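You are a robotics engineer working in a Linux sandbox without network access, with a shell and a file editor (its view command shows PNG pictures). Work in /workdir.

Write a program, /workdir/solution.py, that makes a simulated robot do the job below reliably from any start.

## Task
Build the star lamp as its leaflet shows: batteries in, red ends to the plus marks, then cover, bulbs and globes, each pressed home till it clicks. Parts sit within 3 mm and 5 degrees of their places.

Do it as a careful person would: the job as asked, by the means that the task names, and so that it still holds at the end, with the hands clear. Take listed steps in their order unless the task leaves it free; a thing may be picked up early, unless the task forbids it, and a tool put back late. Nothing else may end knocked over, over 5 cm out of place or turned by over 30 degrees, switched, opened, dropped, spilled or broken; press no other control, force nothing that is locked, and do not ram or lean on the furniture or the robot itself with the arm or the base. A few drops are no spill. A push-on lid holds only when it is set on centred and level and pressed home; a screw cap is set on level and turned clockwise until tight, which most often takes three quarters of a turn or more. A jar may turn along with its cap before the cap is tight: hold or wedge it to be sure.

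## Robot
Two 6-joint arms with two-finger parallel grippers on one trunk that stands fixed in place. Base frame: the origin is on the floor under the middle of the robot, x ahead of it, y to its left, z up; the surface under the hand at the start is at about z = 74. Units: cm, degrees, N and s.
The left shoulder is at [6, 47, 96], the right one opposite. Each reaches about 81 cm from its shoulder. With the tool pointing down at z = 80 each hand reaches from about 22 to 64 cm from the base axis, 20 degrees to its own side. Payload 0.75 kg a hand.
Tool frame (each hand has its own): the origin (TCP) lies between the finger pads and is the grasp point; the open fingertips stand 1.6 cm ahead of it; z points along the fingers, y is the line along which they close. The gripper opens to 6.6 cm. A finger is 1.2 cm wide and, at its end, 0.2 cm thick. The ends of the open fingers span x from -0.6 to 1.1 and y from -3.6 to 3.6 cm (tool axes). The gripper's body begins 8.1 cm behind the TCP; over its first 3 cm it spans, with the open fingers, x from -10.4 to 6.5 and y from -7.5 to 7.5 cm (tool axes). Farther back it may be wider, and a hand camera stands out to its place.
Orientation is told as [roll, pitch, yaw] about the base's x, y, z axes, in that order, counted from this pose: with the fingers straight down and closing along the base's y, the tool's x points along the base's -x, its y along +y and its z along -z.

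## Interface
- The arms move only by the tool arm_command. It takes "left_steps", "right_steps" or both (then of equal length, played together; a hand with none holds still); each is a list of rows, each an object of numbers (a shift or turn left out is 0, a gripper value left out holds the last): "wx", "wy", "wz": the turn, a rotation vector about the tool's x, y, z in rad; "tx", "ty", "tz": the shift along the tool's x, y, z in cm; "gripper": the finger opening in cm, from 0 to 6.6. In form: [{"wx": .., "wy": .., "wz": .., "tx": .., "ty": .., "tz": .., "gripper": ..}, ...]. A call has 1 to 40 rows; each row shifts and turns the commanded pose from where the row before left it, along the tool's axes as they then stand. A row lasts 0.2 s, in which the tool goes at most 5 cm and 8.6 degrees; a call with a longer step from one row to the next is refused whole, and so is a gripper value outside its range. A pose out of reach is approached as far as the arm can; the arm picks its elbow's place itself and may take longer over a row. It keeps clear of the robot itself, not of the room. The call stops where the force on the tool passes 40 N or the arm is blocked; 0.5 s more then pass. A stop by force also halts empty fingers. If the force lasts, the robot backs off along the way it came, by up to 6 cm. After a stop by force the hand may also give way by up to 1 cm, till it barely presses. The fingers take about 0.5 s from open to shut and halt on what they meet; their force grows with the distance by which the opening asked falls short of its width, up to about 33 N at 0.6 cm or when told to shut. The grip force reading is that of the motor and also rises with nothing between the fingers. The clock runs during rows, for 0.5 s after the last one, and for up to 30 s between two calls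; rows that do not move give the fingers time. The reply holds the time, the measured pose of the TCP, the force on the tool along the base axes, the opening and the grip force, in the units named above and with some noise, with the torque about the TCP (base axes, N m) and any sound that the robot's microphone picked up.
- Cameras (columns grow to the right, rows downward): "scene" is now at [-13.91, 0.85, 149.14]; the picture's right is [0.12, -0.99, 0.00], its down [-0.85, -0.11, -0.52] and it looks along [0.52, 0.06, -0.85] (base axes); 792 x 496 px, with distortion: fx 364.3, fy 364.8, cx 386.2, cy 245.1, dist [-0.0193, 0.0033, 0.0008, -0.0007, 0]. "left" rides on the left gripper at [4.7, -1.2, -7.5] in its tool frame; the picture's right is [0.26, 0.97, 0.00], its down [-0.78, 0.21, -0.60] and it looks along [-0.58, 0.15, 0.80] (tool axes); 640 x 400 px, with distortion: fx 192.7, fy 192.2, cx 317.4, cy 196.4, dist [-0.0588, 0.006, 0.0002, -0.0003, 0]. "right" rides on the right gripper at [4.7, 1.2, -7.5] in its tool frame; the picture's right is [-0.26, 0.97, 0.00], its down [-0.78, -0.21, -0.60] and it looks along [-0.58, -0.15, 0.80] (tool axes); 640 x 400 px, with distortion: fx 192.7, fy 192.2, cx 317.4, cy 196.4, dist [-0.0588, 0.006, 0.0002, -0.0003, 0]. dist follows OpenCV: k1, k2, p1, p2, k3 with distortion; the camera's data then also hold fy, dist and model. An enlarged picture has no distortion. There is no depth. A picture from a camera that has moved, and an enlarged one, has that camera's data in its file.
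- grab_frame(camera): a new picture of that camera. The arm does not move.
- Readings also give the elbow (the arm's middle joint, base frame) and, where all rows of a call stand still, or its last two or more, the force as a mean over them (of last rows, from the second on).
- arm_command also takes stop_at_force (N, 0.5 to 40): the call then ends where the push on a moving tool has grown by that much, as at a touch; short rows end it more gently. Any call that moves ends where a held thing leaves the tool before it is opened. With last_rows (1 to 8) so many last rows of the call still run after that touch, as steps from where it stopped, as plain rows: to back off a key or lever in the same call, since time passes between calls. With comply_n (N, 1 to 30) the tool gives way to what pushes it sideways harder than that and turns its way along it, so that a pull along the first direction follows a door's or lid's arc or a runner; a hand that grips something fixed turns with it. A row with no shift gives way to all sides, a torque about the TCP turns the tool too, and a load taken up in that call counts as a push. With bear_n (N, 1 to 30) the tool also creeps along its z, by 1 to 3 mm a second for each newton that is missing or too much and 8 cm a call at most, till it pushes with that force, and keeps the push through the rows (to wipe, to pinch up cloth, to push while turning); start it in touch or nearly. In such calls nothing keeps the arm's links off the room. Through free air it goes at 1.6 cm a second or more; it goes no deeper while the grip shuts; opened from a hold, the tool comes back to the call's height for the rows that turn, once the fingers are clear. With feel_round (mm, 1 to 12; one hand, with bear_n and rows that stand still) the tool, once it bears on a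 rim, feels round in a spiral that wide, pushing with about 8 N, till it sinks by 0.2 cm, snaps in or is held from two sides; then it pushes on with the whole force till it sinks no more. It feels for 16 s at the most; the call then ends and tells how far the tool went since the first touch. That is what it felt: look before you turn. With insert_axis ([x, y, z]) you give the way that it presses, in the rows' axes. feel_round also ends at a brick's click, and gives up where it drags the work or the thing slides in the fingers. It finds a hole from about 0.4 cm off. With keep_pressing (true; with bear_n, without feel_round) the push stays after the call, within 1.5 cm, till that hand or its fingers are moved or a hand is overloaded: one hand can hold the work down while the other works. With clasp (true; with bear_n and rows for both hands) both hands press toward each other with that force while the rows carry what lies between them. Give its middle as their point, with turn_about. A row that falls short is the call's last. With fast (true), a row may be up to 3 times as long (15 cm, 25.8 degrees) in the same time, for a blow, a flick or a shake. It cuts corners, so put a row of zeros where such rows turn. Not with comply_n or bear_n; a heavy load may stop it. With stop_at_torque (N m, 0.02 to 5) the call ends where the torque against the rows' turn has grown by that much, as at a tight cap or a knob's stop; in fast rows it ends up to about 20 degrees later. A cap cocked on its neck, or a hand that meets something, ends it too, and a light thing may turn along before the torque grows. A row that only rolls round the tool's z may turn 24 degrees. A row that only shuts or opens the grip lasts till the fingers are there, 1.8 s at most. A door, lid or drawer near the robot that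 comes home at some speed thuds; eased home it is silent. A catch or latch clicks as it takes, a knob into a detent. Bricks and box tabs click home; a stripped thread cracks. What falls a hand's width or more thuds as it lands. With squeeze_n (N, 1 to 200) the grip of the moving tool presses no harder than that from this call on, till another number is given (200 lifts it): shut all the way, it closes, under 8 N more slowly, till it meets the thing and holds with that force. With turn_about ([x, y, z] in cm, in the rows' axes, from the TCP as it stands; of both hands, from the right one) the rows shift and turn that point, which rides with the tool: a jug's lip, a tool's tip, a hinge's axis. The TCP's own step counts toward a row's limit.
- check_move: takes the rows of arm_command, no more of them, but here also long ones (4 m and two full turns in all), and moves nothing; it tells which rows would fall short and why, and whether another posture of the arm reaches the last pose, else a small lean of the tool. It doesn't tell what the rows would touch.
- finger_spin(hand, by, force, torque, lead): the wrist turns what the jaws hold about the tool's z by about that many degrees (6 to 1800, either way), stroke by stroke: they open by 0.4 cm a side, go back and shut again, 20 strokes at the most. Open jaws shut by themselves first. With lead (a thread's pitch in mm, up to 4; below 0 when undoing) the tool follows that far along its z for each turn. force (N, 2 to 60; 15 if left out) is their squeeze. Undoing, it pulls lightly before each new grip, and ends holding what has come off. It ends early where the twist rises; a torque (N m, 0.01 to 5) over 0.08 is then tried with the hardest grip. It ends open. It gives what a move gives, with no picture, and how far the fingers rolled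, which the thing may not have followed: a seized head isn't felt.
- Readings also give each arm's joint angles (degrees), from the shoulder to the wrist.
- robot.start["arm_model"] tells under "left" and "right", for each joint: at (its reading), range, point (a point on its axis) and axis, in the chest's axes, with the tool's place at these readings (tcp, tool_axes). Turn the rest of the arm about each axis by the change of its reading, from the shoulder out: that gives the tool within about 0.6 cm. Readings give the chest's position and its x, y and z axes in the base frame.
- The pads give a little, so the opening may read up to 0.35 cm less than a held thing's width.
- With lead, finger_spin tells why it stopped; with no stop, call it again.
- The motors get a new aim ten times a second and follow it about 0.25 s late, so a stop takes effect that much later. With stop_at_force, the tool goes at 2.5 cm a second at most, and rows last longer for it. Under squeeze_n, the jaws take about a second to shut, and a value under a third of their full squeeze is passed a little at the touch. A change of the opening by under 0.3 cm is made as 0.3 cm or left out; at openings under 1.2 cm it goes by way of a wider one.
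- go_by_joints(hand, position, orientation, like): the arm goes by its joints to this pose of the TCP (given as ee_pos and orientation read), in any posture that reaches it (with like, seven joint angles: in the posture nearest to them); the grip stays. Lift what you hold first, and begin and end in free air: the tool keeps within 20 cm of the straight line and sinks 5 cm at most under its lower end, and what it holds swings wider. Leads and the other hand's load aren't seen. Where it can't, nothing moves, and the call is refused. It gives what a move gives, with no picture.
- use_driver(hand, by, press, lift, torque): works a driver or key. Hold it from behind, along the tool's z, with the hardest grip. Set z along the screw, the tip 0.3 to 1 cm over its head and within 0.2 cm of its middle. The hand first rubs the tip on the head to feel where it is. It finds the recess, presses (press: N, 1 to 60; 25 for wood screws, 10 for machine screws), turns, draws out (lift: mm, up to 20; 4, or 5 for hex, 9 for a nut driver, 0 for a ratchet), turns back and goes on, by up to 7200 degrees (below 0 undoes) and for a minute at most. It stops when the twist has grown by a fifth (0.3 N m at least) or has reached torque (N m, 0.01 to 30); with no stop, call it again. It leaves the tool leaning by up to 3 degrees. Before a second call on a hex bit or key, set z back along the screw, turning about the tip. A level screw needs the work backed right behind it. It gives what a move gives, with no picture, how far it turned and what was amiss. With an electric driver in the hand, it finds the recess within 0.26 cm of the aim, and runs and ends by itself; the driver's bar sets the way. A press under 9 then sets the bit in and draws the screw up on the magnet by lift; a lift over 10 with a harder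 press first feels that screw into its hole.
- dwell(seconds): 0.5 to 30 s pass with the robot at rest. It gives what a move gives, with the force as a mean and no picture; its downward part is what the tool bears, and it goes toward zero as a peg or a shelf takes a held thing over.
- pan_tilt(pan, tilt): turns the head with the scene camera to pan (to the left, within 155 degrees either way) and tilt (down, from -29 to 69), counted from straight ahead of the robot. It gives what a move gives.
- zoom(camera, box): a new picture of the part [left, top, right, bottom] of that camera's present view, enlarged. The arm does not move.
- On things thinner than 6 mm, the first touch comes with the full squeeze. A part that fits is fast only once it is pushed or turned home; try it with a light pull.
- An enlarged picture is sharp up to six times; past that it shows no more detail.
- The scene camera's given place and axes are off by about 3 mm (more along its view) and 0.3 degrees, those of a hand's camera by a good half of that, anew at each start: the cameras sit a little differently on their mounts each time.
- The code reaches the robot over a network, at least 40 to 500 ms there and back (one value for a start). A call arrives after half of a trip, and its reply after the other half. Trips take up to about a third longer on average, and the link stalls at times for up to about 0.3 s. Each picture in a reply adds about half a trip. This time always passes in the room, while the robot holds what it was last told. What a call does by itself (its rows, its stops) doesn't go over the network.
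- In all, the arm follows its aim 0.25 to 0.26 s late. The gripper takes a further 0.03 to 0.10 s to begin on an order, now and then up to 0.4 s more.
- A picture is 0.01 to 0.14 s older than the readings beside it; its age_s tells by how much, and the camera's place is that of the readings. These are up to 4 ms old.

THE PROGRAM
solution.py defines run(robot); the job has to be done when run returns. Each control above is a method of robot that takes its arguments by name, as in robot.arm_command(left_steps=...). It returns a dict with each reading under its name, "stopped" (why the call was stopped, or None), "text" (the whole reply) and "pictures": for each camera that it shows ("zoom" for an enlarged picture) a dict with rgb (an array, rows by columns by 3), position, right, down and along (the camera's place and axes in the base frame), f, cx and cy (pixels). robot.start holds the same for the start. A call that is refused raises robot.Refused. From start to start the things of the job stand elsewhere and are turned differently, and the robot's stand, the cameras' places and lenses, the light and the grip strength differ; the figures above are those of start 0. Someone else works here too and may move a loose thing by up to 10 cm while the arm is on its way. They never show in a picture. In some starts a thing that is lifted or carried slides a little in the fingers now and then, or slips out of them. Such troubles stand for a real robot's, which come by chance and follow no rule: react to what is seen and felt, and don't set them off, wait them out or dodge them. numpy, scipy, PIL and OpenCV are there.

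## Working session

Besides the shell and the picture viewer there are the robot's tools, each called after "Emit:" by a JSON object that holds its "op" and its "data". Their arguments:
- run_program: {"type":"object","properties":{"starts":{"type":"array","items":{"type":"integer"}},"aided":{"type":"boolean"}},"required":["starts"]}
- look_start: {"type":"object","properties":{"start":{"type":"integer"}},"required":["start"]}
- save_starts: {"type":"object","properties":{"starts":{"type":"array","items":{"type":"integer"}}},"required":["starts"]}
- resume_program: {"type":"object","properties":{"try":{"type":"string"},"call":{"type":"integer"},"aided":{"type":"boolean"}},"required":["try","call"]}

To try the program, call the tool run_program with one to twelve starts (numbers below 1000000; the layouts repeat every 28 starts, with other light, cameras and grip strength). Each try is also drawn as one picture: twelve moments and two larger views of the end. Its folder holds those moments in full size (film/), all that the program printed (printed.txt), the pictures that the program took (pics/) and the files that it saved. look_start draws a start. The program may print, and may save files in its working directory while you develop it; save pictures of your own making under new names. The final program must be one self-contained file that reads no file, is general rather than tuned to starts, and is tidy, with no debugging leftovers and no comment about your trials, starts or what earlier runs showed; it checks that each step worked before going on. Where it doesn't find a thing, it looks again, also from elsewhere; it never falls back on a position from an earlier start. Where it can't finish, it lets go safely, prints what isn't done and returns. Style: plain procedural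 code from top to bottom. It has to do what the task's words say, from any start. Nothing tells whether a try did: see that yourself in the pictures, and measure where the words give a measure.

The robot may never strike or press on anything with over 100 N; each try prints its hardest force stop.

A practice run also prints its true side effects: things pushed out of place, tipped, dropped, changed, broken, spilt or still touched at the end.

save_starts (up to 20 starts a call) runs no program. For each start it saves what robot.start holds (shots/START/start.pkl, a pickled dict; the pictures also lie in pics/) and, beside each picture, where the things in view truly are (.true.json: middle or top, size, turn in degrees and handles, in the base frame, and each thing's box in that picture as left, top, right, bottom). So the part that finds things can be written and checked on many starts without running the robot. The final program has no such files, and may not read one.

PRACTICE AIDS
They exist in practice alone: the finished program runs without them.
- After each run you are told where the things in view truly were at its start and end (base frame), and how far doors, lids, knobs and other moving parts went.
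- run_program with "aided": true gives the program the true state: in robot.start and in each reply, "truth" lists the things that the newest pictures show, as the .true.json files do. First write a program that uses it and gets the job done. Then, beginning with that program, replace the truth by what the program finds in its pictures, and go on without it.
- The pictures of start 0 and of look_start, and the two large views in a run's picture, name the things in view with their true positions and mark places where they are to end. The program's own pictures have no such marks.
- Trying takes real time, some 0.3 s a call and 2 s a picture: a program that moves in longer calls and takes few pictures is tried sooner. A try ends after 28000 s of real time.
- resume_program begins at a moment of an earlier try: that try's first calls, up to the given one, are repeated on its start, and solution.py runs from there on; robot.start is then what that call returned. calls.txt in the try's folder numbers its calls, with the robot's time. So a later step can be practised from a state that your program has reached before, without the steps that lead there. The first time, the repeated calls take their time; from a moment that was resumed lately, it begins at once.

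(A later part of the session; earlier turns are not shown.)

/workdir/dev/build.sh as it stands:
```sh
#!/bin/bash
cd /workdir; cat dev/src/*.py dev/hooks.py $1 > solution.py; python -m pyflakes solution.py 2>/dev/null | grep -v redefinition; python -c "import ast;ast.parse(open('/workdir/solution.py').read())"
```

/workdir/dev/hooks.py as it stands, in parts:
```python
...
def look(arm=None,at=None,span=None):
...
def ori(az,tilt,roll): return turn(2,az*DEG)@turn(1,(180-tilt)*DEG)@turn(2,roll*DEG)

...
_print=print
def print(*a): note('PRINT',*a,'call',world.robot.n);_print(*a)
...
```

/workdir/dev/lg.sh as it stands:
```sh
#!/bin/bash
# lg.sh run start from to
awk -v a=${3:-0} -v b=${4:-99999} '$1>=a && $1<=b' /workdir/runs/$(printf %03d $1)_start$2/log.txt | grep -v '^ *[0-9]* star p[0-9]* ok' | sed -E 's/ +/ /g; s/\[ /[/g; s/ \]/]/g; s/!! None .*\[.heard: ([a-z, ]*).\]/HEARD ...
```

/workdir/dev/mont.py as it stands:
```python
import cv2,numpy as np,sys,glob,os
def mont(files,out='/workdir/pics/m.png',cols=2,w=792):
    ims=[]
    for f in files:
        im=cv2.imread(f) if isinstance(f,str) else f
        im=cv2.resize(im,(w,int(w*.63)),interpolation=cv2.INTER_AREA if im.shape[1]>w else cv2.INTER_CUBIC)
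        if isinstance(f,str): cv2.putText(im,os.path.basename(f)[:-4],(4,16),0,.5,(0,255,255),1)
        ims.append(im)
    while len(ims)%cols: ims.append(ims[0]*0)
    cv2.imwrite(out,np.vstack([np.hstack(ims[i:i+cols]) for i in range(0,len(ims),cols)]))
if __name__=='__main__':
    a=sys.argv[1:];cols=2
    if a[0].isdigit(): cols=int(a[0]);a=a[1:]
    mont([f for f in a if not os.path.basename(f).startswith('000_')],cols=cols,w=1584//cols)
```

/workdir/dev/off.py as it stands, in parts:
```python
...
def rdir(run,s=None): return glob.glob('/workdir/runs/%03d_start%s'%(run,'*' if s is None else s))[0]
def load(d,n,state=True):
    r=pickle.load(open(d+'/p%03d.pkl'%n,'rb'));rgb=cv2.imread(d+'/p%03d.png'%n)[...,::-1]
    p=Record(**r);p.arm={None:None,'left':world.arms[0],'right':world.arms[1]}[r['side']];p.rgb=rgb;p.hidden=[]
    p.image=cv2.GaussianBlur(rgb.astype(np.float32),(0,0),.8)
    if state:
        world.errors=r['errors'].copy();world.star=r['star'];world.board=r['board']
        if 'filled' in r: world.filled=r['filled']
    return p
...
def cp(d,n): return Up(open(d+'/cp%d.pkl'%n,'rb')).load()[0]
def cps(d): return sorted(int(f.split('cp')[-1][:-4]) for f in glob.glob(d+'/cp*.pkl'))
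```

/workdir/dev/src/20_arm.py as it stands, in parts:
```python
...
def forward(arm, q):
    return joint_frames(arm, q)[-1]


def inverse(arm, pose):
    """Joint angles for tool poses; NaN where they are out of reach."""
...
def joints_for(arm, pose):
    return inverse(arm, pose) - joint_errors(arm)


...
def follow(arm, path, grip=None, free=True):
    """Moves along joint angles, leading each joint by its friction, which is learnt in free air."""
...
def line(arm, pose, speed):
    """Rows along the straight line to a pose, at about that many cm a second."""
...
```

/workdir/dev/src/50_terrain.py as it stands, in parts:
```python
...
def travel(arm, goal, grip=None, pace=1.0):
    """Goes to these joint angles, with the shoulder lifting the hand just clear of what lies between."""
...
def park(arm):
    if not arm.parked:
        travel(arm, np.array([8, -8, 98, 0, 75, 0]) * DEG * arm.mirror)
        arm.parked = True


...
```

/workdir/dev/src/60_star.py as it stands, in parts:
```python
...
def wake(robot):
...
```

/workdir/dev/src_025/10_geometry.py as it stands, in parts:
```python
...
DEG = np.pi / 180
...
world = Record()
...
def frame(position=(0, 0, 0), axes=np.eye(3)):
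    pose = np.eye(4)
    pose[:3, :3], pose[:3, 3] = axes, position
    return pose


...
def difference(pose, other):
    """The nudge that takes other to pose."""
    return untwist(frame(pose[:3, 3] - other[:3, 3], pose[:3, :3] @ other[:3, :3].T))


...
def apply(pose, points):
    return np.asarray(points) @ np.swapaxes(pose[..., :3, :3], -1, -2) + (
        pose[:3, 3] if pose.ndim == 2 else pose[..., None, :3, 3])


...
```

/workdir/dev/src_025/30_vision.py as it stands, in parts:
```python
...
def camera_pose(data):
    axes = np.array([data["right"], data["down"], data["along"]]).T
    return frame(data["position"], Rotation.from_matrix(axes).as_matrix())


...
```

```bash
cd /workdir; cat > /tmp/b.py <<'E'
exec(open('/workdir/dev/off.py').read())
for s in (17,19,3):
    d=rdir(27,s);print(s)
    last=None
    for n in cps(d):
        w=cp(d,n);b=np.r_[w['arms'][0].bias,w['arms'][1].bias]/DEG
        if last is None or np.abs(b-last).max()>0.45: print(' ',n,int(w['t']),b[:6],b[6:]);last=b
        if w['t']>450: break
E
python /tmp/b.py | cut -c1-150
```

```text
17
  3 3 [0. 0. 0. 0. 0. 0.] [0. 0. 0. 0. 0. 0.]
  6 12 [-0.63 -0.   -0.36  0.98  0.34 -0.91] [0. 0. 0. 0. 0. 0.]
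  12 28 [-0.26  0.05 -0.38  1.43  0.07 -1.12] [ 0.32 -0.03  0.09 -0.35 -0.2   0.33]
  14 34 [-0.17  0.12 -0.59  0.67  0.22 -0.39] [ 0.32 -0.03  0.09 -0.35 -0.2   0.33]
  16 40 [-0.01  0.29 -0.01  0.42 -0.17 -0.13] [ 0.32 -0.03  0.09 -0.35 -0.2   0.33]
  20 58 [-0.68  0.13 -0.18  1.06 -0.18 -0.69] [ 0.32 -0.03  0.09 -0.35 -0.2   0.33]
  23 67 [-0.68  0.13 -0.18  1.06 -0.18 -0.69] [ 0.02 -0.03  0.2   0.12 -0.02 -0.16]
  40 108 [-0.68  0.13 -0.18  1.06 -0.18 -0.69] [ 0.13 -0.07  0.01 -0.44 -0.35  0.19]
  42 110 [-0.68  0.13 -0.18  1.06 -0.18 -0.69] [ 0.08 -0.26  0.06  0.34 -0.28 -0.3 ]
  57 143 [-0.68  0.13 -0.18  1.06 -0.18 -0.69] [ 0.47  0.11  1.24 -0.16 -1.89  0.15]
  59 145 [-0.68  0.13 -0.18  1.06 -0.18 -0.69] [ 0.34  1.5   0.18 -1.29 -1.91  1.37]
  60 147 [-0.68  0.13 -0.18  1.06 -0.18 -0.69] [ 0.29  1.95 -0.4  -2.27 -1.92  2.38]
  61 148 [-0.68  0.13 -0.18  1.06 -0.18 -0.69] [ 0.42  2.18 -0.66 -2.85 -1.57  2.95]
  66 167 [-0.68  0.13 -0.18  1.06 -0.18 -0.69] [ 0.35  2.21 -0.61 -2.06 -1.98  2.14]
  70 170 [-0.68  0.13 -0.18  1.06 -0.18 -0.69] [ 0.2   1.57 -0.81 -0.2  -1.42  0.09]
  71 171 [-0.68  0.13 -0.18  1.06 -0.18 -0.69] [ 0.26  1.54 -1.38  0.31 -1.16 -0.34]
  73 173 [-0.68  0.13 -0.18  1.06 -0.18 -0.69] [ 0.31  1.54 -1.28  0.41 -0.58 -0.44]
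  88 202 [-0.68  0.13 -0.18  1.06 -0.18 -0.69] [ 0.31  0.9  -0.54  0.62 -1.32 -0.5 ]
  90 204 [-0.68  0.13 -0.18  1.06 -0.18 -0.69] [ 0.23  0.93  0.04 -0.06 -1.58  0.25]
  91 205 [-0.68  0.13 -0.18  1.06 -0.18 -0.69] [-0.06  2.34  0.82 -1.19 -3.4   1.83]
  92 206 [-0.68  0.13 -0.18  1.06 -0.18 -0.69] [-0.37  4.26  1.6  -2.51 -5.71  3.66]
  93 207 [-0.68  0.13 -0.18  1.06 -0.18 -0.69] [-0.54  4.9   1.98 -2.95 -6.1   4.16]
  105 232 [-0.68  0.13 -0.18  1.06 -0.18 -0.69] [ -1.28   1.17  12.14  -0.95 -13.65   0.79]
  107 235 [-0.68  0.13 -0.18  1.06 -0.18 -0.69] [ -0.95   8.44   5.72  -3.26 -14.39   4.14]
  108 237 [-0.68  0.13 -0.18  1.06 -0.18 -0.69] [ -0.95  11.02   1.86  -4.37 -13.15   5.16]
  109 238 [-0.68  0.13 -0.18  1.06 -0.18 -0.69] [ -0.89  11.53   0.45  -4.72 -12.57   5.62]
  110 239 [-0.68  0.13 -0.18  1.06 -0.18 -0.69] [ -0.83  11.74  -0.2   -4.93 -12.23   5.95]
  116 253 [-0.68  0.13 -0.18  1.06 -0.18 -0.69] [ -0.89  10.42   1.51  -4.55 -12.48   5.57]
  118 255 [-0.68  0.13 -0.18  1.06 -0.18 -0.69] [ -1.1    8.93   1.45  -1.12 -10.35   0.99]
  128 278 [-0.68  0.13 -0.18  1.06 -0.18 -0.69] [ -1.42   3.1   11.3   -0.31 -14.67  -0.6 ]
  129 280 [-0.68  0.13 -0.18  1.06 -0.18 -0.69] [ -0.61   5.75   5.68  -0.39 -11.97   1.34]
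  130 281 [-0.68  0.13 -0.18  1.06 -0.18 -0.69] [ -0.44   7.01   2.87  -0.29 -10.97   1.52]
  135 298 [-0.68  0.13 -0.18  1.06 -0.18 -0.69] [ -0.44   5.87   4.32  -0.53 -11.44   1.67]
  137 299 [-0.68  0.13 -0.18  1.06 -0.18 -0.69] [ -0.45   6.12   3.92  -0.06 -11.22   1.69]
  138 301 [-0.68  0.13 -0.18  1.06 -0.18 -0.69] [ -0.36   6.97   3.17  -0.15 -10.73   1.71]
  139 302 [-0.68  0.13 -0.18  1.06 -0.18 -0.69] [ -0.26   7.63   2.07  -0.16 -10.15   1.71]
  140 303 [-0.68  0.13 -0.18  1.06 -0.18 -0.69] [-0.25  7.71  1.25 -0.11 -9.72  1.79]
  147 322 [-0.68  0.13 -0.18  1.06 -0.18 -0.69] [ -0.25   5.78   3.77  -0.26 -10.91   1.97]
  151 325 [-0.68  0.13 -0.18  1.06 -0.18 -0.69] [ -0.6    6.04   4.26   0.88 -10.59  -1.07]
  152 326 [-0.68  0.13 -0.18  1.06 -0.18 -0.69] [-0.76  6.86  2.73  1.59 -9.87 -2.49]
  155 329 [-0.68  0.13 -0.18  1.06 -0.18 -0.69] [ -0.75   6.85   3.89   1.77 -10.89  -2.9 ]
  156 330 [-0.68  0.13 -0.18  1.06 -0.18 -0.69] [ -0.7    6.55   4.61   1.77 -11.19  -2.9 ]
  178 367 [-0.68  0.13 -0.18  1.06 -0.18 -0.69] [ -1.33   2.03  12.56   0.94 -15.06  -2.3 ]
  179 370 [-0.68  0.13 -0.18  1.06 -0.18 -0.69] [ -0.99   7.53   5.28   4.4  -13.12  -5.7 ]
  180 372 [-0.68  0.13 -0.18  1.06 -0.18 -0.69] [ -0.79   9.74   1.25   6.5  -11.49  -7.72]
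  185 381 [-0.68  0.13 -0.18  1.06 -0.18 -0.69] [ -0.7    9.1    1.89   6.69 -11.45  -7.71]
  187 383 [-0.68  0.13 -0.18  1.06 -0.18 -0.69] [ -0.66   8.94   1.69   5.47 -11.22  -6.62]
  188 384 [-0.68  0.13 -0.18  1.06 -0.18 -0.69] [ -0.58   9.31   1.32   4.66 -10.64  -5.53]
  190 387 [-0.68  0.13 -0.18  1.06 -0.18 -0.69] [ -0.6    9.39   0.68   4.43 -10.64  -5.24]
  197 397 [-0.68  0.13 -0.18  1.06 -0.18 -0.69] [ -0.63   8.32   2.17   4.46 -11.36  -5.32]
19
  3 2 [0. 0. 0. 0. 0. 0.] [0. 0. 0. 0. 0. 0.]
  6 11 [-0.65  0.05 -0.28  0.59  0.29 -0.71] [0. 0. 0. 0. 0. 0.]
  9 18 [-0.65  0.05 -0.28  0.59  0.29 -0.71] [ 0.64  0.3  -0.37 -0.93  0.2   0.73]
  14 32 [-0.08 -0.38  0.4   0.31 -0.2  -0.02] [ 0.64  0.3  -0.37 -0.93  0.2   0.73]
  16 38 [ 0.01  0.12  0.21  0.08 -0.13  0.14] [ 0.64  0.3  -0.37 -0.93  0.2   0.73]
  20 54 [-0.29  0.13 -0.06  0.76 -0.36 -0.19] [ 0.64  0.3  -0.37 -0.93  0.2   0.73]
  23 62 [-0.29  0.13 -0.06  0.76 -0.36 -0.19] [ 0.2   0.23 -0.26 -0.29  0.06  0.16]
  25 68 [-0.29  0.13 -0.06  0.76 -0.36 -0.19] [ 0.08 -0.65  1.14 -0.06 -0.69 -0.35]
  27 74 [-0.29  0.13 -0.06  0.76 -0.36 -0.19] [ 0.    0.06  0.48  0.02 -0.49 -0.23]
  41 102 [-0.29  0.13 -0.06  0.76 -0.36 -0.19] [ 0.8   0.11 -0.22 -1.11 -0.02  1.  ]
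  43 103 [-0.12 -0.13  0.07 -0.18 -0.24  0.04] [ 0.8   0.11 -0.22 -1.11 -0.02  1.  ]
  45 106 [-0.03 -0.25  0.33 -0.67 -0.33  0.04] [ 0.8   0.11 -0.22 -1.11 -0.02  1.  ]
  59 139 [-0.09  0.04  0.18 -0.14 -0.18 -0.01] [ 0.8   0.11 -0.22 -1.11 -0.02  1.  ]
  76 171 [-0.47  0.03  0.66  0.64 -1.12 -0.44] [ 0.8   0.11 -0.22 -1.11 -0.02  1.  ]
  78 173 [-0.15  0.63  0.09  0.32 -0.89 -0.3 ] [ 0.8   0.11 -0.22 -1.11 -0.02  1.  ]
  94 201 [-0.42  0.31  0.84  0.79 -1.47 -0.63] [ 0.8   0.11 -0.22 -1.11 -0.02  1.  ]
  96 203 [-0.11  0.84 -0.22  0.12 -0.92 -0.1 ] [ 0.8   0.11 -0.22 -1.11 -0.02  1.  ]
  98 205 [ 0.17  1.03 -0.33 -0.45 -0.86  0.12] [ 0.8   0.11 -0.22 -1.11 -0.02  1.  ]
  107 218 [ 0.12  0.5  -0.1   0.01 -1.19 -0.09] [ 0.8   0.11 -0.22 -1.11 -0.02  1.  ]
  120 241 [-0.55  0.09  0.97  0.69 -1.42 -0.84] [ 0.8   0.11 -0.22 -1.11 -0.02  1.  ]
  122 242 [-0.55  0.09  0.97  0.69 -1.42 -0.84] [ 0.27  0.02 -0.27 -0.69  0.14  0.4 ]
  124 244 [-0.55  0.09  0.97  0.69 -1.42 -0.84] [-0.14 -0.16  0.25 -0.34 -0.08  0.27]
  131 256 [-0.55  0.09  0.97  0.69 -1.42 -0.84] [ 0.04 -0.2   0.24  0.26  0.16 -0.01]
  137 273 [-0.55  0.09  0.97  0.69 -1.42 -0.84] [ 0.76  0.18 -0.52 -0.9   0.4   0.84]
  139 275 [-0.1   0.68 -0.23  0.02 -0.68 -0.28] [ 0.76  0.18 -0.52 -0.9   0.4   0.84]
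  140 276 [ 0.    0.89 -0.72 -0.21 -0.6  -0.1 ] [ 0.76  0.18 -0.52 -0.9   0.4   0.84]
  145 284 [ 0.07  0.54 -0.32 -0.31 -0.99  0.37] [ 0.76  0.18 -0.52 -0.9   0.4   0.84]
  151 289 [ 0.02  0.99 -0.92 -0.06 -0.65  0.06] [ 0.76  0.18 -0.52 -0.9   0.4   0.84]
  153 291 [ 0.02  0.96 -0.66 -0.03 -1.14  0.13] [ 0.76  0.18 -0.52 -0.9   0.4   0.84]
  155 292 [ 0.02  0.96 -0.2  -0.03 -1.17  0.16] [ 0.76  0.18 -0.52 -0.9   0.4   0.84]
  169 319 [-0.57  0.23  0.8   0.83 -1.53 -0.52] [ 0.76  0.18 -0.52 -0.9   0.4   0.84]
  171 320 [-0.57  0.23  0.8   0.83 -1.53 -0.52] [ 0.29 -0.01 -0.42 -0.86  0.41  0.66]
  173 323 [-0.57  0.23  0.8   0.83 -1.53 -0.52] [ 0.23 -0.22  0.03 -0.8  -0.07  0.73]
  180 340 [-0.57  0.23  0.8   0.83 -1.53 -0.52] [ 0.13 -0.23 -0.14  0.24  0.11  0.17]
  187 358 [-0.57  0.23  0.8   0.83 -1.53 -0.52] [ 0.74  0.   -0.38 -0.71  0.25  0.61]
  189 360 [-0.19  0.9  -0.56  0.03 -0.58 -0.13] [ 0.74  0.   -0.38 -0.71  0.25  0.61]
  191 362 [ 0.01  0.9  -0.75 -0.4  -0.61  0.48] [ 0.74  0.   -0.38 -0.71  0.25  0.61]
  202 382 [ 0.04  0.79 -0.71 -0.05 -0.24 -0.01] [ 0.74  0.   -0.38 -0.71  0.25  0.61]
  220 418 [-0.7   0.62 -0.53  1.19 -0.05 -0.75] [ 0.74  0.   -0.38 -0.71  0.25  0.61]
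  222 419 [-0.16  0.6  -0.74  0.17  0.5  -0.12] [ 0.74  0.   -0.38 -0.71  0.25  0.61]
  231 440 [-0.88  0.64 -0.59  1.26  0.15 -0.95] [ 0.74  0.   -0.38 -0.71  0.25  0.61]
  232 442 [-0.33  0.31 -0.42 -0.04  0.16 -0.2 ] [ 0.74  0.   -0.38 -0.71  0.25  0.61]
  233 443 [-0.07 -0.    0.14 -0.61 -0.11  0.15] [ 0.74  0.   -0.38 -0.71  0.25  0.61]
3
  3 2 [0. 0. 0. 0. 0. 0.] [0. 0. 0. 0. 0. 0.]
  6 10 [-0.56 -0.11 -0.17  0.73  0.06 -0.61] [0. 0. 0. 0. 0. 0.]
  9 17 [-0.56 -0.11 -0.17  0.73  0.06 -0.61] [ 0.4  -0.13  0.01 -0.46 -0.03  0.34]
  14 30 [-0.06 -0.29  0.26  0.42  0.03 -0.19] [ 0.4  -0.13  0.01 -0.46 -0.03  0.34]
  16 36 [ 0.04 -0.13  0.22 -0.04 -0.19  0.19] [ 0.4  -0.13  0.01 -0.46 -0.03  0.34]
  20 52 [-0.42 -0.11 -0.16  0.78  0.08 -0.4 ] [ 0.4  -0.13  0.01 -0.46 -0.03  0.34]
  25 66 [-0.42 -0.11 -0.16  0.78  0.08 -0.4 ] [ 0.03 -0.44  0.48 -0.06 -0.29 -0.14]
  27 72 [-0.42 -0.11 -0.16  0.78  0.08 -0.4 ] [ 0.01  0.02  0.02  0.35  0.02 -0.44]
  40 96 [-0.42 -0.11 -0.16  0.78  0.08 -0.4 ] [ 0.31  0.11 -0.52 -0.68  0.16  0.22]
  43 97 [-0.42 -0.11 -0.16  0.78  0.08 -0.4 ] [ 0.03 -0.21  0.05 -0.12 -0.25 -0.05]
  44 98 [-0.42 -0.11 -0.16  0.78  0.08 -0.4 ] [-0.02 -0.71  0.68  0.01 -0.42 -0.17]
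  55 119 [-0.42 -0.11 -0.16  0.78  0.08 -0.4 ] [ 0.41 -0.32  0.04 -0.74 -0.14  0.54]
  58 121 [-0.42 -0.11 -0.16  0.78  0.08 -0.4 ] [-0.06 -0.55  0.46 -0.42 -0.26  0.02]
  69 139 [-0.42 -0.11 -0.16  0.78  0.08 -0.4 ] [-0.12 -0.44  0.63  0.12  0.03 -0.05]
  81 154 [-0.42 -0.11 -0.16  0.78  0.08 -0.4 ] [-0.12 -0.8   1.14  0.28 -0.78 -0.29]
  85 157 [-0.42 -0.11 -0.16  0.78  0.08 -0.4 ] [-0.08 -0.7   0.77  0.24 -0.24 -0.27]
  96 177 [-0.42 -0.11 -0.16  0.78  0.08 -0.4 ] [ 0.45 -0.25  0.06 -0.92 -0.15  0.52]
  98 178 [-0.42 -0.11 -0.16  0.78  0.08 -0.4 ] [ 0.12 -0.24  0.18 -0.38 -0.07  0.13]
  108 188 [-0.42 -0.11 -0.16  0.78  0.08 -0.4 ] [-0.06 -0.61  0.71  0.11 -0.47 -0.05]
  151 234 [-0.42 -0.11 -0.16  0.78  0.08 -0.4 ] [-0.02 -0.45  0.23 -0.21  0.2  -0.06]
  153 235 [-0.42 -0.11 -0.16  0.78  0.08 -0.4 ] [ 0.14 -0.32  0.2  -0.28  0.27  0.41]
  164 249 [-0.42 -0.11 -0.16  0.78  0.08 -0.4 ] [ 0.05 -0.35  0.18  0.17 -0.09  0.21]
  180 274 [-0.42 -0.11 -0.16  0.78  0.08 -0.4 ] [ 0.7  -0.34 -0.17 -0.88  0.04  0.87]
  183 276 [ 0.15 -0.09 -0.1   0.11  0.11  0.24] [ 0.7  -0.34 -0.17 -0.88  0.04  0.87]
  193 293 [-0.   -0.4   0.35 -0.1  -0.38  0.06] [ 0.7  -0.34 -0.17 -0.88  0.04  0.87]
  264 364 [-0.09 -0.19 -0.11 -0.35 -0.05  0.09] [ 0.7  -0.34 -0.17 -0.88  0.04  0.87]
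  265 365 [-0.04 -0.49  0.42 -0.25 -0.52 -0.08] [ 0.7  -0.34 -0.17 -0.88  0.04  0.87]
  283 397 [-0.39  0.06 -0.35  0.74  0.02 -0.43] [ 0.7  -0.34 -0.17 -0.88  0.04  0.87]
  287 399 [-0.02 -0.08 -0.01 -0.08  0.1   0.22] [ 0.7  -0.34 -0.17 -0.88  0.04  0.87]
```

```bash
cd /workdir; sed -n 40,47p runs/027_start17/calls.txt | cut -c1-250; grep -h -A0 '!! stopped' runs/027_start3/log.txt | cut -c1-700; cat > /tmp/b.py <<'E'
exec(open('/workdir/dev/off.py').read())
for s,ns,i in ((17,range(39,47),1),(17,range(88,97),1),(19,range(57,64),0),(19,range(76,83),0)):
    d=rdir(27,s);print(s)
    for n in ns:
        try: w=cp(d,n)
        except: continue
        a=w['arms'][i];T=forward(a,a.q);print(n,a.q/DEG,(a.aim-a.q)/DEG,T[:3,3],T[:3,2],T[:3,0],a.force)
E
python /tmp/b.py | sed -E 's/ +/ /g'| cut -c1-190
```

```text
40 108.3 s arm_command
41 108.6 s zoom
42 110.3 s arm_command
43 111.6 s arm_command
44 112.8 s arm_command
45 114.3 s arm_command
46 115.6 s arm_command
47 117.1 s arm_command
  684 !! stopped in row 25 (right hand): the arm was blocked (arm near the robot's body); the commanded pose is now the measured one {} ['stops so far: 1', "stopped in row 25 (right hand): the arm was blocked (arm near the robot's body); the commanded pose is now the measured one"]
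17
40 [ 63.84 30.13 103.93 -27.9 54.01 -61.31] [ 0.2 0.53 0.39 0.47 -0.5 -0.71] [ 30.53 -14.2 79.68] [ 0.31 -0.23 -0.92] [ 0.74 -0.55 0.39] [0.2, -1.9, 2.7]
42 [ 63.39 31.61 104.87 -27.75 51.46 -60.92] [-0.02 0.59 0.53 0.82 -0.63 0. ] [ 30.41 -14.51 78.14] [ 0.29 -0.23 -0.93] [ 0.75 -0.55 0.37] [-0.3, 3.1, 3.8]
43 [ 63.32 32.35 105.13 -27.81 50.6 -59.93] [ 0.16 0.6 0.39 0.75 -0.52 -0.41] [ 30.32 -14.62 77.49] [ 0.29 -0.23 -0.93] [ 0.74 -0.56 0.37] [1.0, 3.3, 3.5]
44 [ 63.31 32.86 105.2 -27.89 50.28 -59.87] [ 0.36 2.57 -0.44 -0.55 -2.25 0.77] [ 30.27 -14.71 77.1 ] [ 0.29 -0.23 -0.93] [ 0.74 -0.56 0.37] [-0.7, -6.1, 7.7]
45 [ 63.24 32.89 105.17 -27.37 51.35 -59.61] [ 0.32 1.15 -0.15 -0.18 -1.61 -0.55] [ 30.12 -15.08 77.12] [ 0.28 -0.25 -0.93] [ 0.73 -0.57 0.37] [1.8, 1.4, -0.1]
46 [ 63.24 32.86 105.14 -27.42 51.5 -59.69] [ 0.32 1.17 -0.13 -0.12 -1.76 -0.47] [ 30.14 -15.11 77.16] [ 0.28 -0.25 -0.93] [ 0.73 -0.57 0.37] [2.5, 1.7, -1.4]
17
88 [ 67.19 31.11 103.66 -32.82 57.9 -54.73] [ 0.34 -0.32 0.59 -0.55 -1.93 0.37] [ 29.72 -14.23 79.92] [ 0.38 -0.29 -0.88] [ 0.7 -0.53 0.48] [3.7, 8.9, -5.1]
90 [ 67.26 31.05 104.14 -33.27 57.53 -54.41] [-0.32 3.83 1.45 -1.88 -4.43 2.7 ] [ 29.7 -14.36 79.82] [ 0.38 -0.29 -0.88] [ 0.7 -0.53 0.48] [0.7, 1.2, 2.1]
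91 [ 67.29 31.12 104.11 -33.34 57.61 -54.25] [-0.64 5.95 2.23 -3.28 -6.95 4.65] [ 29.7 -14.37 79.8 ] [ 0.38 -0.29 -0.88] [ 0.7 -0.53 0.48] [0.2, 3.1, 3.2]
92 [ 67.09 29.81 104.69 -33.31 57.44 -54.52] [-0.76 3.92 2.44 -3.34 -6.52 4.57] [ 29.8 -14.42 80.49] [ 0.38 -0.28 -0.88] [ 0.7 -0.53 0.48] [3.8, 8.1, -5.8]
93 [ 66.99 29.56 105.26 -33.46 57.81 -54.63] [-0.83 4.1 2.19 -3.25 -6.13 4.52] [ 29.76 -14.88 80.52] [ 0.38 -0.29 -0.88] [ 0.7 -0.53 0.48] [4.3, 8.2, -6.3]
94 [ 66.81 30.1 105.55 -33.59 56.97 -54.24] [ -0.76 12.07 1.05 -5.92 -10.9 8.8 ] [ 29.78 -14.99 79.99] [ 0.38 -0.29 -0.88] [ 0.7 -0.53 0.48] [-0.1, 3.0, 4.1]
95 [ 66.8 27.61 104.87 -32.04 62.19 -57.8 ] [ -0.75 8.87 2.31 -4.76 -11.57 8.03] [ 29.6 -15.71 82.24] [ 0.37 -0.33 -0.87] [ 0.71 -0.51 0.49] [-1.2, -1.6, -6.1]
96 [ 66.79 27.63 104.62 -31.97 62.37 -57.78] [ -0.74 8.85 2.55 -4.83 -11.75 8.01] [ 29.64 -15.63 82.32] [ 0.37 -0.33 -0.87] [ 0.71 -0.51 0.49] [-1.4, -3.3, -5.8]
19
57 [-59.71 25.66 108.93 15.37 41.28 106.65] [-0.27 -1.24 0.58 0.11 -0.48 0.11] [29.94 12.94 79.83] [ 0.2 0.01 -0.98] [0.98 0.04 0.2 ] [5.0, -9.4, -4.3]
59 [-60.25 27.8 110.17 18.84 38.6 101.94] [-0.28 0.9 0.37 -0.11 -0.27 -0.11] [29.86 13.38 78. ] [ 0.22 0.03 -0.98] [0.97 0.06 0.22] [1.8, -1.7, 3.7]
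60 [-60.3 28.76 110.33 19.28 37.94 101.41] [-0.26 0.73 -0.08 -0.24 -0.25 -0.04] [29.76 13.53 77.28] [ 0.21 0.03 -0.98] [0.97 0.05 0.22] [-0.3, 1.9, 3.2]
61 [-60.5 29.69 110.15 20.19 36.86 101.41] [-0.03 2.23 -0.27 0.18 -1.44 -1.76] [29.83 13.28 76.73] [ 0.22 0.03 -0.97] [0.97 0.04 0.22] [-3.2, 6.8, 15.5]
62 [-60.5 29.71 109.97 19.84 37.79 101.14] [-0.03 1.32 -0.02 0.16 -1.2 0.19] [29.75 13.47 76.76] [ 0.22 0.04 -0.98] [0.97 0.05 0.22] [-0.7, 4.3, 4.2]
63 [-60.48 29.39 109.96 19.91 37.72 101.37] [-0.05 1.64 -0.01 0.09 -1.13 -0.03] [29.84 13.36 77. ] [ 0.22 0.03 -0.97] [0.97 0.04 0.22] [-2.5, 2.0, 4.4]
19
76 [-63.67 32.02 96.53 14.08 47.85 104.87] [-0.15 1.68 -0.45 0.38 -1.05 -0.04] [29.61 7.43 80.01] [ 0.2 0.01 -0.98] [0.98 0.04 0.2 ] [-2.3, 6.2, 2.5]
78 [-63.71 33.98 97.37 16.36 45.71 102.23] [ 0.15 1.71 0.29 0.25 -1.18 -0.65] [29.82 7.88 78.23] [ 0.21 0.03 -0.98] [0.98 0.05 0.21] [1.5, -3.4, 3.5]
79 [-63.58 35. 97.42 16.65 44.68 101.35] [ 0.13 1.57 -0.04 -0.05 -0.86 -0.24] [29.91 7.93 77.42] [ 0.21 0.03 -0.98] [0.98 0.06 0.21] [0.8, -1.5, 3.9]
80 [-63.63 35.91 97.47 17.03 43.53 101.42] [ 0.21 2.91 -0.46 0.55 -1.61 -1.26] [29.91 7.84 76.71] [ 0.21 0.02 -0.98] [0.98 0.05 0.21] [-5.5, 11.1, 15.7]
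81 [-63.64 35.91 97.44 17.02 43.54 101.52] [ 0.13 2.09 -0.25 0.34 -0.96 -0.45] [29.91 7.82 76.72] [ 0.21 0.02 -0.98] [0.98 0.05 0.21] [-2.2, 4.2, 10.9]
82 [-63.76 35.72 97.32 17.6 43.64 101.14] [ 0.25 2.28 -0.13 -0.25 -1.06 -0.07] [30.02 7.71 76.95] [ 0.22 0.02 -0.97] [0.97 0.04 0.22] [-3.0, 4.2, 8.2]
```

```bash
cd /workdir; ls runs/027_start19/film | head -20; dev/lg.sh 27 19 180 226 190 | grep -v -E 'lean|lined|dip|down'; python dev/mont.py 2 runs/027_start19/o024.png runs/027_start19/o031.png runs/027_start19/film/$(ls runs/027_start19/film | sed -n 2p) runs/027_start17/film/$(ls runs/027_start17/film | sed -n 4p)
```

```text
00_0s.png
01_47s.png
02_74s.png
03_125s.png
04_192s.png
05_274s.png
06_339s.png
07_486s.png
08_675s.png
09_883s.png
10_982s.png
11_1151s.png
 192 parts [('ba', [49.2, -19.1]), ('ba', [30.0, 6.2]), ('co', [46.2, -27.8]), ('bu', [33.2, 3.4]), ('bu', [39.4, 27.6]), ('bu', [49.3, 36.4]), ('bu', [46.9, 46.1]), ('bu', [41.2, 47.0]), ('
 192 PLAN battery [30. 6.19 74.51] left call 93 cost .6 pitch -97 tilt 7 open 3.0
 202 fit p38 battery 89 .99 [-.04 .36 .09 .11 1.69 .22]
 207 grasp left off [.05 .03 -.09 -.06 .13 .16] width 1.32 of 1.43 ff 25.7
 209 fit p39 battery 51 .96 [0. -.04 -.02 -.01 -.08 -.05] in hand [.35 -.04 1.03] [-.99 -0. .12]
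 215 fit p40 battery 51 .96 [.02 -0. -.03 .01 .17 .02] in hand [.37 -.05 1.] [-.99 -0. .12]
 222 HEARD snap
 224 INSERT battery True [0. 0. 0.] call 102 left tilt 11
 225 fit p43 battery 25 .48 [-.05 -0. .12 .01 -.02 -.15] in hand [.31 -.05 1.11] [-.99 0. .12]
 225 fit p43 battery 28 .54 [-.21 .03 -.13 .03 -.61 .04] in hand [.21 -.02 1.26] [-.99 -0. .11]
 225 RESID battery [.06 -.25 -.28 -.55 .19 -.24]
```

View /workdir/pics/m.png

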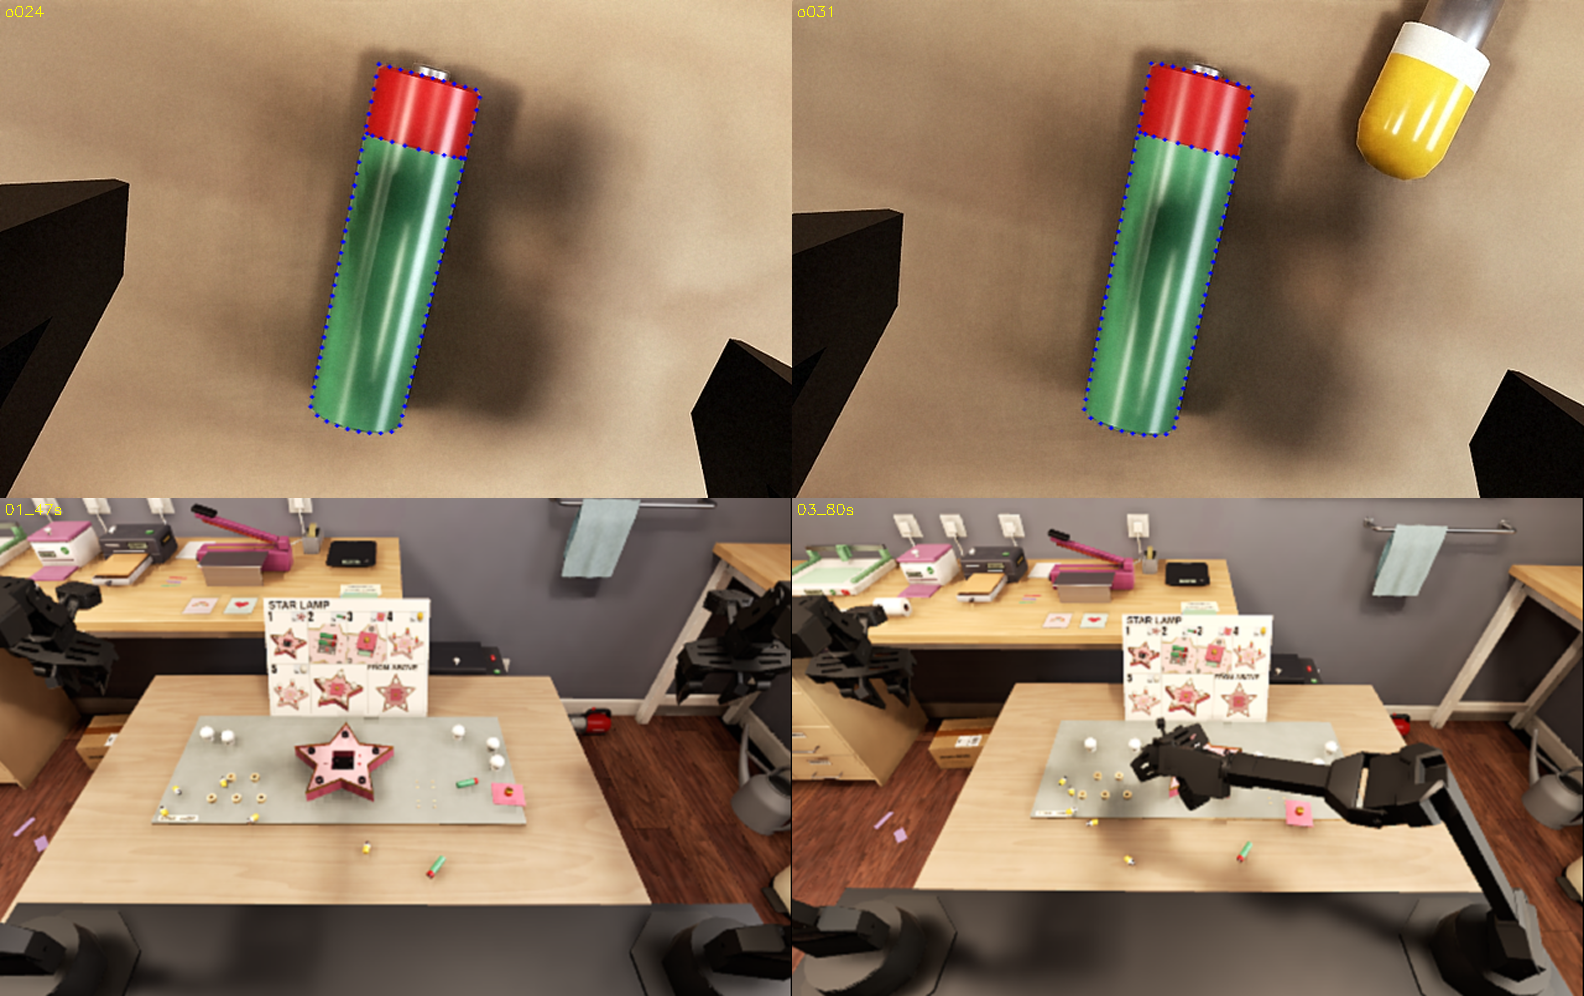

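```bash
cd /workdir; cat > /tmp/t.py <<'E'
import json
def rowto(arm,pose):
    last=forward(arm,arm.aim);whole=difference(pose,last);step=last[:3,:3].T@whole.reshape(2,3).T
    return dict(zip(("tx","ty","tz","wx","wy","wz"),step.T.ravel().round(6).tolist()))
def run(robot):
    wake(robot);arm=world.arms[1];park(world.arms[0])
    out=[]
    def ok(pose):
        r=robot.check_move(right_steps=[rowto(arm,pose)]);return r['text']
    P=lambda x,y,z,az,tilt,roll: frame((x,y,z))@ori(az,tilt,roll)
    travel(arm,joints_for(arm,P(40,-10,84,0,0,180)))
    for x in (34,30,28,26): _print(x,ok(P(x,-10,76,0,0,180)))
    _print(robot.check_move(right_steps=[rowto(arm,P(26,-10,76,0,0,180))]).keys())
    try:
        follow(arm,line(arm,P(29,-10,86,0,0,180),6));follow(arm,line(arm,P(27,-10,78,0,0,180),4))
    except Setback as e: _print(e)
    _print(world.reply['text'],world.reply.keys(),(arm.aim-arm.q)/DEG)
    p=look();_print(p.pose,p.f,p.cx,p.cy,p.size)
E
dev/build.sh /tmp/t.py
```

```text
(no output)
```

Emit:
{"op": "run_program", "data": {"starts": [17]}}

```text
start 17: the program ran to its end; ended at 24 s after 12 calls; force stops 0; side effects: none; picture: runs/028_start17/film.png
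truly, at the start (base frame, cm): marquee star middle [56.1, -5.0, 76.7], turned -90.0 degrees; green battery middle [30.5, -14.5, 74.7], turned 145.0 degrees; green battery middle [46.5, -40.1, 75.6], turned 165.0 degrees; battery cover middle [40.3, -28.4, 75.9], turned 82.0 degrees; amber bulb middle [37.8, 20.0, 74.6], turned -159.0 degrees; amber bulb middle [49.6, 29.2, 75.5], turned 80.0 degrees; amber bulb middle [28.3, 10.5, 74.6], turned 50.0 degrees; amber bulb middle [40.5, 25.2, 75.5], turned 34.0 degrees; amber bulb middle [46.3, 26.5, 75.5], turned -80.0 degrees; white globe middle [61.2, 11.9, 76.7], turned -22.0 degrees; white globe middle [61.3, 24.0, 76.7], turned -56.0 degrees; white globe middle [56.5, -20.7, 76.7], turned 21.0 degrees; white globe middle [54.2, -36.1, 76.7], turned -65.0 degrees; white globe middle [60.5, -41.1, 76.7], turned -20.0 degrees; star lamp board middle [56.2, -5.0, 74.9], turned -90.0 degrees
truly, at the end (base frame, cm): marquee star middle [56.1, -5.0, 76.7], turned -90.0 degrees; green battery middle [30.5, -14.5, 74.7], turned 145.0 degrees; green battery middle [46.5, -40.1, 75.6], turned 165.0 degrees; battery cover middle [40.3, -28.4, 75.9], turned 82.0 degrees; amber bulb middle [37.8, 20.0, 74.6], turned -159.0 degrees; amber bulb middle [49.6, 29.2, 75.5], turned 80.0 degrees; amber bulb middle [28.3, 10.5, 74.6], turned 50.0 degrees; amber bulb middle [40.5, 25.2, 75.5], turned 34.0 degrees; amber bulb middle [46.3, 26.5, 75.5], turned -80.0 degrees; white globe middle [61.2, 11.9, 76.7], turned -22.0 degrees; white globe middle [61.3, 24.0, 76.7], turned -56.0 degrees; white globe middle [56.5, -20.7, 76.7], turned 21.0 degrees; white globe middle [54.2, -36.1, 76.7], turned -65.0 degrees; white globe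 middle [60.5, -41.1, 76.7], turned -20.0 degrees; star lamp board middle [56.2, -5.0, 74.9], turned -90.0 degrees
34 every row is in reach
30 every row is in reach
28 every row is in reach
26 every row is in reach
dict_keys(['stopped', 'text', 'every row is in reach', 'pictures'])
time_s: 23.2
left_ee_pos: [42.29, 52.33, 107.14]
left_orientation: [-1.5, -15.0, 8.3]
left_force: [4.9, -0.6, 0.8]
left_moment: [-0.01, 0.0, 0.0]
left_width: 6.6
left_finger_force: 0.0
left_joint angles: [-9.3, -8.4, 0.0, 98.6, 1.8, 74.9, -1.5]
left_elbow: [7.5, 47.2, 126.48]
right_ee_pos: [27.2, -10.11, 78.07]
right_orientation: [0.0, 0.3, 179.7]
right_force: [1.4, 2.9, 4.1]
right_moment: [-0.26, 0.1, 0.03]
right_width: 6.6
right_finger_force: 0.1
right_joint angles: [60.2, 31.2, 0.0, 102.1, -0.4, 46.5, -119.2]
right_elbow: [16.2, -29.08, 118.6]
right joints allow a turn about the tool's z of: [290.0, -50.0]
chest position: [-0.01, -0.01, 96.01]
chest axes: [[1.0, 0.0, 0.0], [0.0, 1.0, 0.0], [0.0, 0.0, 1.0]]
head pan, tilt: [0.0, 44.9] dict_keys(['stopped', 'text', 'time_s', 'left_ee_pos', 'left_orientation', 'left_force', 'left_moment', 'left_width', 'left_finger_force', 'left_joint angles', 'left_elbow', 'right_ee_pos', 'right_orientation', 'right_force', 'right_moment', 'right_width', 'right_finger_force', 'right_joint angles', 'right_elbow', "right joints allow a turn about the tool's z of", 'chest position', 'chest axes', 'head pan, tilt', 'pictures']) [ 0.27  0.66  0.34  1.02 -0.22 -0.43]
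[[  0.    -0.71   0.71 -12.56]
 [ -1.    -0.     0.     0.  ]
 [  0.    -0.71  -0.71 150.91]
 [  0.     0.     0.     1.  ]] 377.5 384.9 246.8 (792, 498)
```

```bash
cd /workdir; cat > /tmp/t.py <<'E'
import json
def rowto(arm,pose):
    last=forward(arm,arm.aim);whole=difference(pose,last);step=last[:3,:3].T@whole.reshape(2,3).T
    return dict(zip(("tx","ty","tz","wx","wy","wz"),step.T.ravel().round(6).tolist()))
def run(robot):
    wake(robot);arm=world.arms[1];park(world.arms[0])
    out=[]
    def ok(pose):
        r=robot.check_move(right_steps=[rowto(arm,pose)]);return r['text']
    P=lambda x,y,z,az,tilt,roll: frame((x,y,z))@ori(az,tilt,roll)
    travel(arm,joints_for(arm,P(40,-10,84,0,0,180)))
    seen=set()
    for y,az,tilt,roll,z in ((-10,0,0,180,76),(-10,0,0,180,74),(-10,0,13,180,76),(-10,0,13,180,78),(-10,0,25,180,76),(-10,0,25,180,80),(-10,0,40,180,76),(-25,0,25,180,76),(0,0,25,180,76),(-10,0,25,90,76),(-10,0,45,90,76),(-10,0,45,0,76),(-10,0,25,0,76),(-10,0,0,90,76),(-25,45,45,0,76),(-25,45,45,180,76)):
        lo,hi=14,42;msg=''
        for _ in range(6):
            x=(lo+hi)/2;t=ok(P(x,y,z,az,tilt,roll))
            if t.startswith('every'): hi=x
            else: lo=x;msg=t
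        T=P(hi,y,z,az,tilt,roll);_print(y,az,tilt,roll,z,'x',hi,apply(T,[(-10.4,0,-8.1),(0,0,-20)]).ravel(),joints_for(arm,T)/DEG,msg[:150] if msg[:40] not in seen else msg[:40]);seen.add(msg[:40])
E
dev/build.sh /tmp/t.py
```

```text
(no output)
```

Emit:
{"op": "run_program", "data": {"starts": [17]}}

```text
start 17: the program ran to its end; ended at 52 s after 100 calls; force stops 0; side effects: none; picture: runs/029_start17/film.png
truly, at the start (base frame, cm): marquee star middle [56.1, -5.0, 76.7], turned -90.0 degrees; green battery middle [30.5, -14.5, 74.7], turned 145.0 degrees; green battery middle [46.5, -40.1, 75.6], turned 165.0 degrees; battery cover middle [40.3, -28.4, 75.9], turned 82.0 degrees; amber bulb middle [37.8, 20.0, 74.6], turned -159.0 degrees; amber bulb middle [49.6, 29.2, 75.5], turned 80.0 degrees; amber bulb middle [28.3, 10.5, 74.6], turned 50.0 degrees; amber bulb middle [40.5, 25.2, 75.5], turned 34.0 degrees; amber bulb middle [46.3, 26.5, 75.5], turned -80.0 degrees; white globe middle [61.2, 11.9, 76.7], turned -22.0 degrees; white globe middle [61.3, 24.0, 76.7], turned -56.0 degrees; white globe middle [56.5, -20.7, 76.7], turned 21.0 degrees; white globe middle [54.2, -36.1, 76.7], turned -65.0 degrees; white globe middle [60.5, -41.1, 76.7], turned -20.0 degrees; star lamp board middle [56.2, -5.0, 74.9], turned -90.0 degrees
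truly, at the end (base frame, cm): marquee star middle [56.1, -5.0, 76.7], turned -90.0 degrees; green battery middle [30.5, -14.5, 74.7], turned 145.0 degrees; green battery middle [46.5, -40.1, 75.6], turned 165.0 degrees; battery cover middle [40.3, -28.4, 75.9], turned 82.0 degrees; amber bulb middle [37.8, 20.0, 74.6], turned -159.0 degrees; amber bulb middle [49.6, 29.2, 75.5], turned 80.0 degrees; amber bulb middle [28.3, 10.5, 74.6], turned 50.0 degrees; amber bulb middle [40.5, 25.2, 75.5], turned 34.0 degrees; amber bulb middle [46.3, 26.5, 75.5], turned -80.0 degrees; white globe middle [61.2, 11.9, 76.7], turned -22.0 degrees; white globe middle [61.3, 24.0, 76.7], turned -56.0 degrees; white globe middle [56.5, -20.7, 76.7], turned 21.0 degrees; white globe middle [54.2, -36.1, 76.7], turned -65.0 degrees; white globe middle [60.5, -41.1, 76.7], turned -20.0 degrees; star lamp board middle [56.2, -5.0, 74.9], turned -90.0 degrees; star lamp leaflet middle [83.3, -5.0, 87.3], turned -90.0 degrees
31  109.56   -0.     40.14 -110.9 ] right hand would fall short: row 1 (row 1: the arm would meet the robot's body; short by 0.7 cm and 0.0 degrees; no clear posture reaches the last pos
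-10 0 0 180 74 x 21.4375 [ 11.04 -10.    82.1   21.44 -10.    94.  ] [  67.34   33.82  108.2    -0.     37.97 -112.66] right hand would fall short: row 1 (row 
-10 0 13 180 76 x 29.3125 [ 17.36 -10.    81.55  24.81 -10.    95.49] [  63.03   33.39  104.69  -19.22   37.52 -102.11] right hand would fall short: row 1 (row 
-10 0 13 180 78 x 21.4375 [  9.48 -10.    83.55  16.94 -10.    97.49] [ 73.51  26.9  112.02 -20.01  39.07 -91.11] right hand would fall short: row 1 (row 
-10 0 25 180 76 x 32.375 [ 19.53 -10.    78.95  23.92 -10.    94.13] [ 64.13  34.84 105.6  -41.16  35.29 -82.64] right hand would fall short: row 1 (row 
-10 0 25 180 80 x 21.4375 [  8.59 -10.    82.95  12.99 -10.    98.13] [ 79.28  24.8  114.21 -37.81  42.63 -72.08] right hand would fall short: row 1 (row 
-10 0 40 180 76 x 33.6875 [ 20.51 -10.    75.52  20.83 -10.    91.32] [ 68.12  37.65 108.2  -68.76  39.79 -54.49] right hand would fall short: row 1 (row 
-25 0 25 180 76 x 32.8125 [ 19.96 -25.    78.95  24.36 -25.    94.13] [ 50.13  21.93 134.6  -70.87  20.08 -62.93] right hand would fall short: row 1 (row 
0 0 25 180 76 x 32.375 [19.53 -0.   78.95 23.92  0.   94.13] [ 69.11  47.53  78.8  -31.64  48.83 -90.76] right hand would fall short: row 1 (row 
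-10 0 25 90 76 x 28.4375 [ 25.01 -20.4   83.34  19.99 -10.    94.13] [  69.27   33.01  109.56  -42.45   35.84 -166.11] right hand would fall short: row 1 (row 
-10 0 45 90 76 x 29.75 [ 24.02 -20.4   81.73  15.61 -10.    90.14] [  75.4    37.88  111.84  -73.51   45.53 -133.12] right hand would fall short: row 1 (row 
-10 0 45 0 76 x 42 [ 43.63 -10.    89.08  27.86 -10.    90.14] [ 59.4   42.86  99.73 -76.72  38.71 123.26] right hand would fall short: row 1 (row 
-10 0 25 0 76 x 42 [ 48.   -10.    87.74  33.55 -10.    94.13] [ 53.32  41.29  91.88 -34.76  36.47  79.75] right hand would fall short: row 1 (row 
-10 0 0 90 76 x 42 [ 42.  -20.4  84.1  42.  -10.   96. ] [ 45.78  47.62  74.3   -0.    58.08 135.78] right hand would fall short: row 1 (row 
-25 45 45 0 76 x 35.4375 [ 36.59 -23.85  89.08  25.44 -35.    90.14] [  31.71   27.46  145.34  164.7    38.02 -177.32] right hand would fall short: row 1 (row 
-25 45 45 180 76 x 40.6875 [ 31.44 -34.25  74.37  30.69 -35.    90.14] [ 25.95  29.56 135.96 153.86  31.59   8.97] right hand would fall short: row 1 (row
```

```bash
cd /workdir; ls runs/027_start3/pics | head -8; cat > /tmp/b.py <<'E'
exec(open('/workdir/dev/off.py').read())
import json
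d=rdir(27,3);js=sorted(glob.glob(d+'/pics/*zoom*.json'));print(len(js),len(glob.glob(d+'/p[0-9]*.pkl')))
for n in range(4,64):
    r=pickle.load(open(d+'/p%03d.pkl'%n,'rb'))
    if not r['side']: continue
    a=world.arms[r['side']=='right'];j=json.load(open(js[n]))
    T=camera_pose(j);a.shoulder=cp(d,cps(d)[0])['arms'][r['side']=='right'].shoulder
    print(n,r['call'],(inverse(a,T@inv(r['pose']))-r['q'])/DEG)
E
python /tmp/b.py | head -24
```

```text
000_left.json
000_left.png
000_right.json
000_right.png
000_scene.json
000_scene.png
002_zoom.json
002_zoom.png
196 196
4 11 [-0.2   0.05  0.08  0.   -0.32 -0.14]
5 13 [ 0.02  0.43 -0.71 -0.02  0.23 -0.22]
6 15 [ 0.01  0.05 -0.24 -0.49  0.04  0.58]
7 17 [-0.11  0.39 -0.67 -0.18  0.35  0.18]
8 21 [-0.06 -0.06  0.04 -0.09  0.07  0.16]
9 22 [-0.06 -0.07  0.04 -0.09  0.07  0.18]
10 24 [-0.05 -0.17  0.26  0.04 -0.09 -0.07]
11 26 [ 0.   -0.16  0.26 -0.14 -0.21  0.19]
12 28 [ 0.04 -0.08  0.11  0.12  0.    0.07]
22 41 [-0.04 -0.24  0.5   0.17 -0.27 -0.08]
23 42 [-0.04 -0.24  0.51  0.17 -0.29 -0.09]
26 56 [-0.   -0.04  0.04  0.04 -0.03 -0.01]
27 62 [-0.01 -0.14  0.15  0.08 -0.05  0.  ]
28 65 [-0.06 -0.03 -0.01  0.07  0.16 -0.  ]
29 66 [-0.06 -0.02 -0.01  0.08  0.15 -0.01]
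30 67 [-0.06 -0.02 -0.01  0.08  0.15 -0.01]
31 75 [-0.1   0.05 -0.14  0.07  0.23 -0.08]
32 76 [-0.09  0.05 -0.14  0.06  0.23 -0.07]
33 77 [-0.09  0.05 -0.13  0.07  0.22 -0.07]
34 82 [-0.02  0.1  -0.25 -0.04  0.27 -0.06]
35 83 [-0.02  0.09 -0.25 -0.05  0.27 -0.07]
38 97 [-0.03 -0.15  0.27  0.12 -0.17 -0.13]
39 103 [-0.05 -0.12  0.17  0.17 -0.13 -0.11]
```

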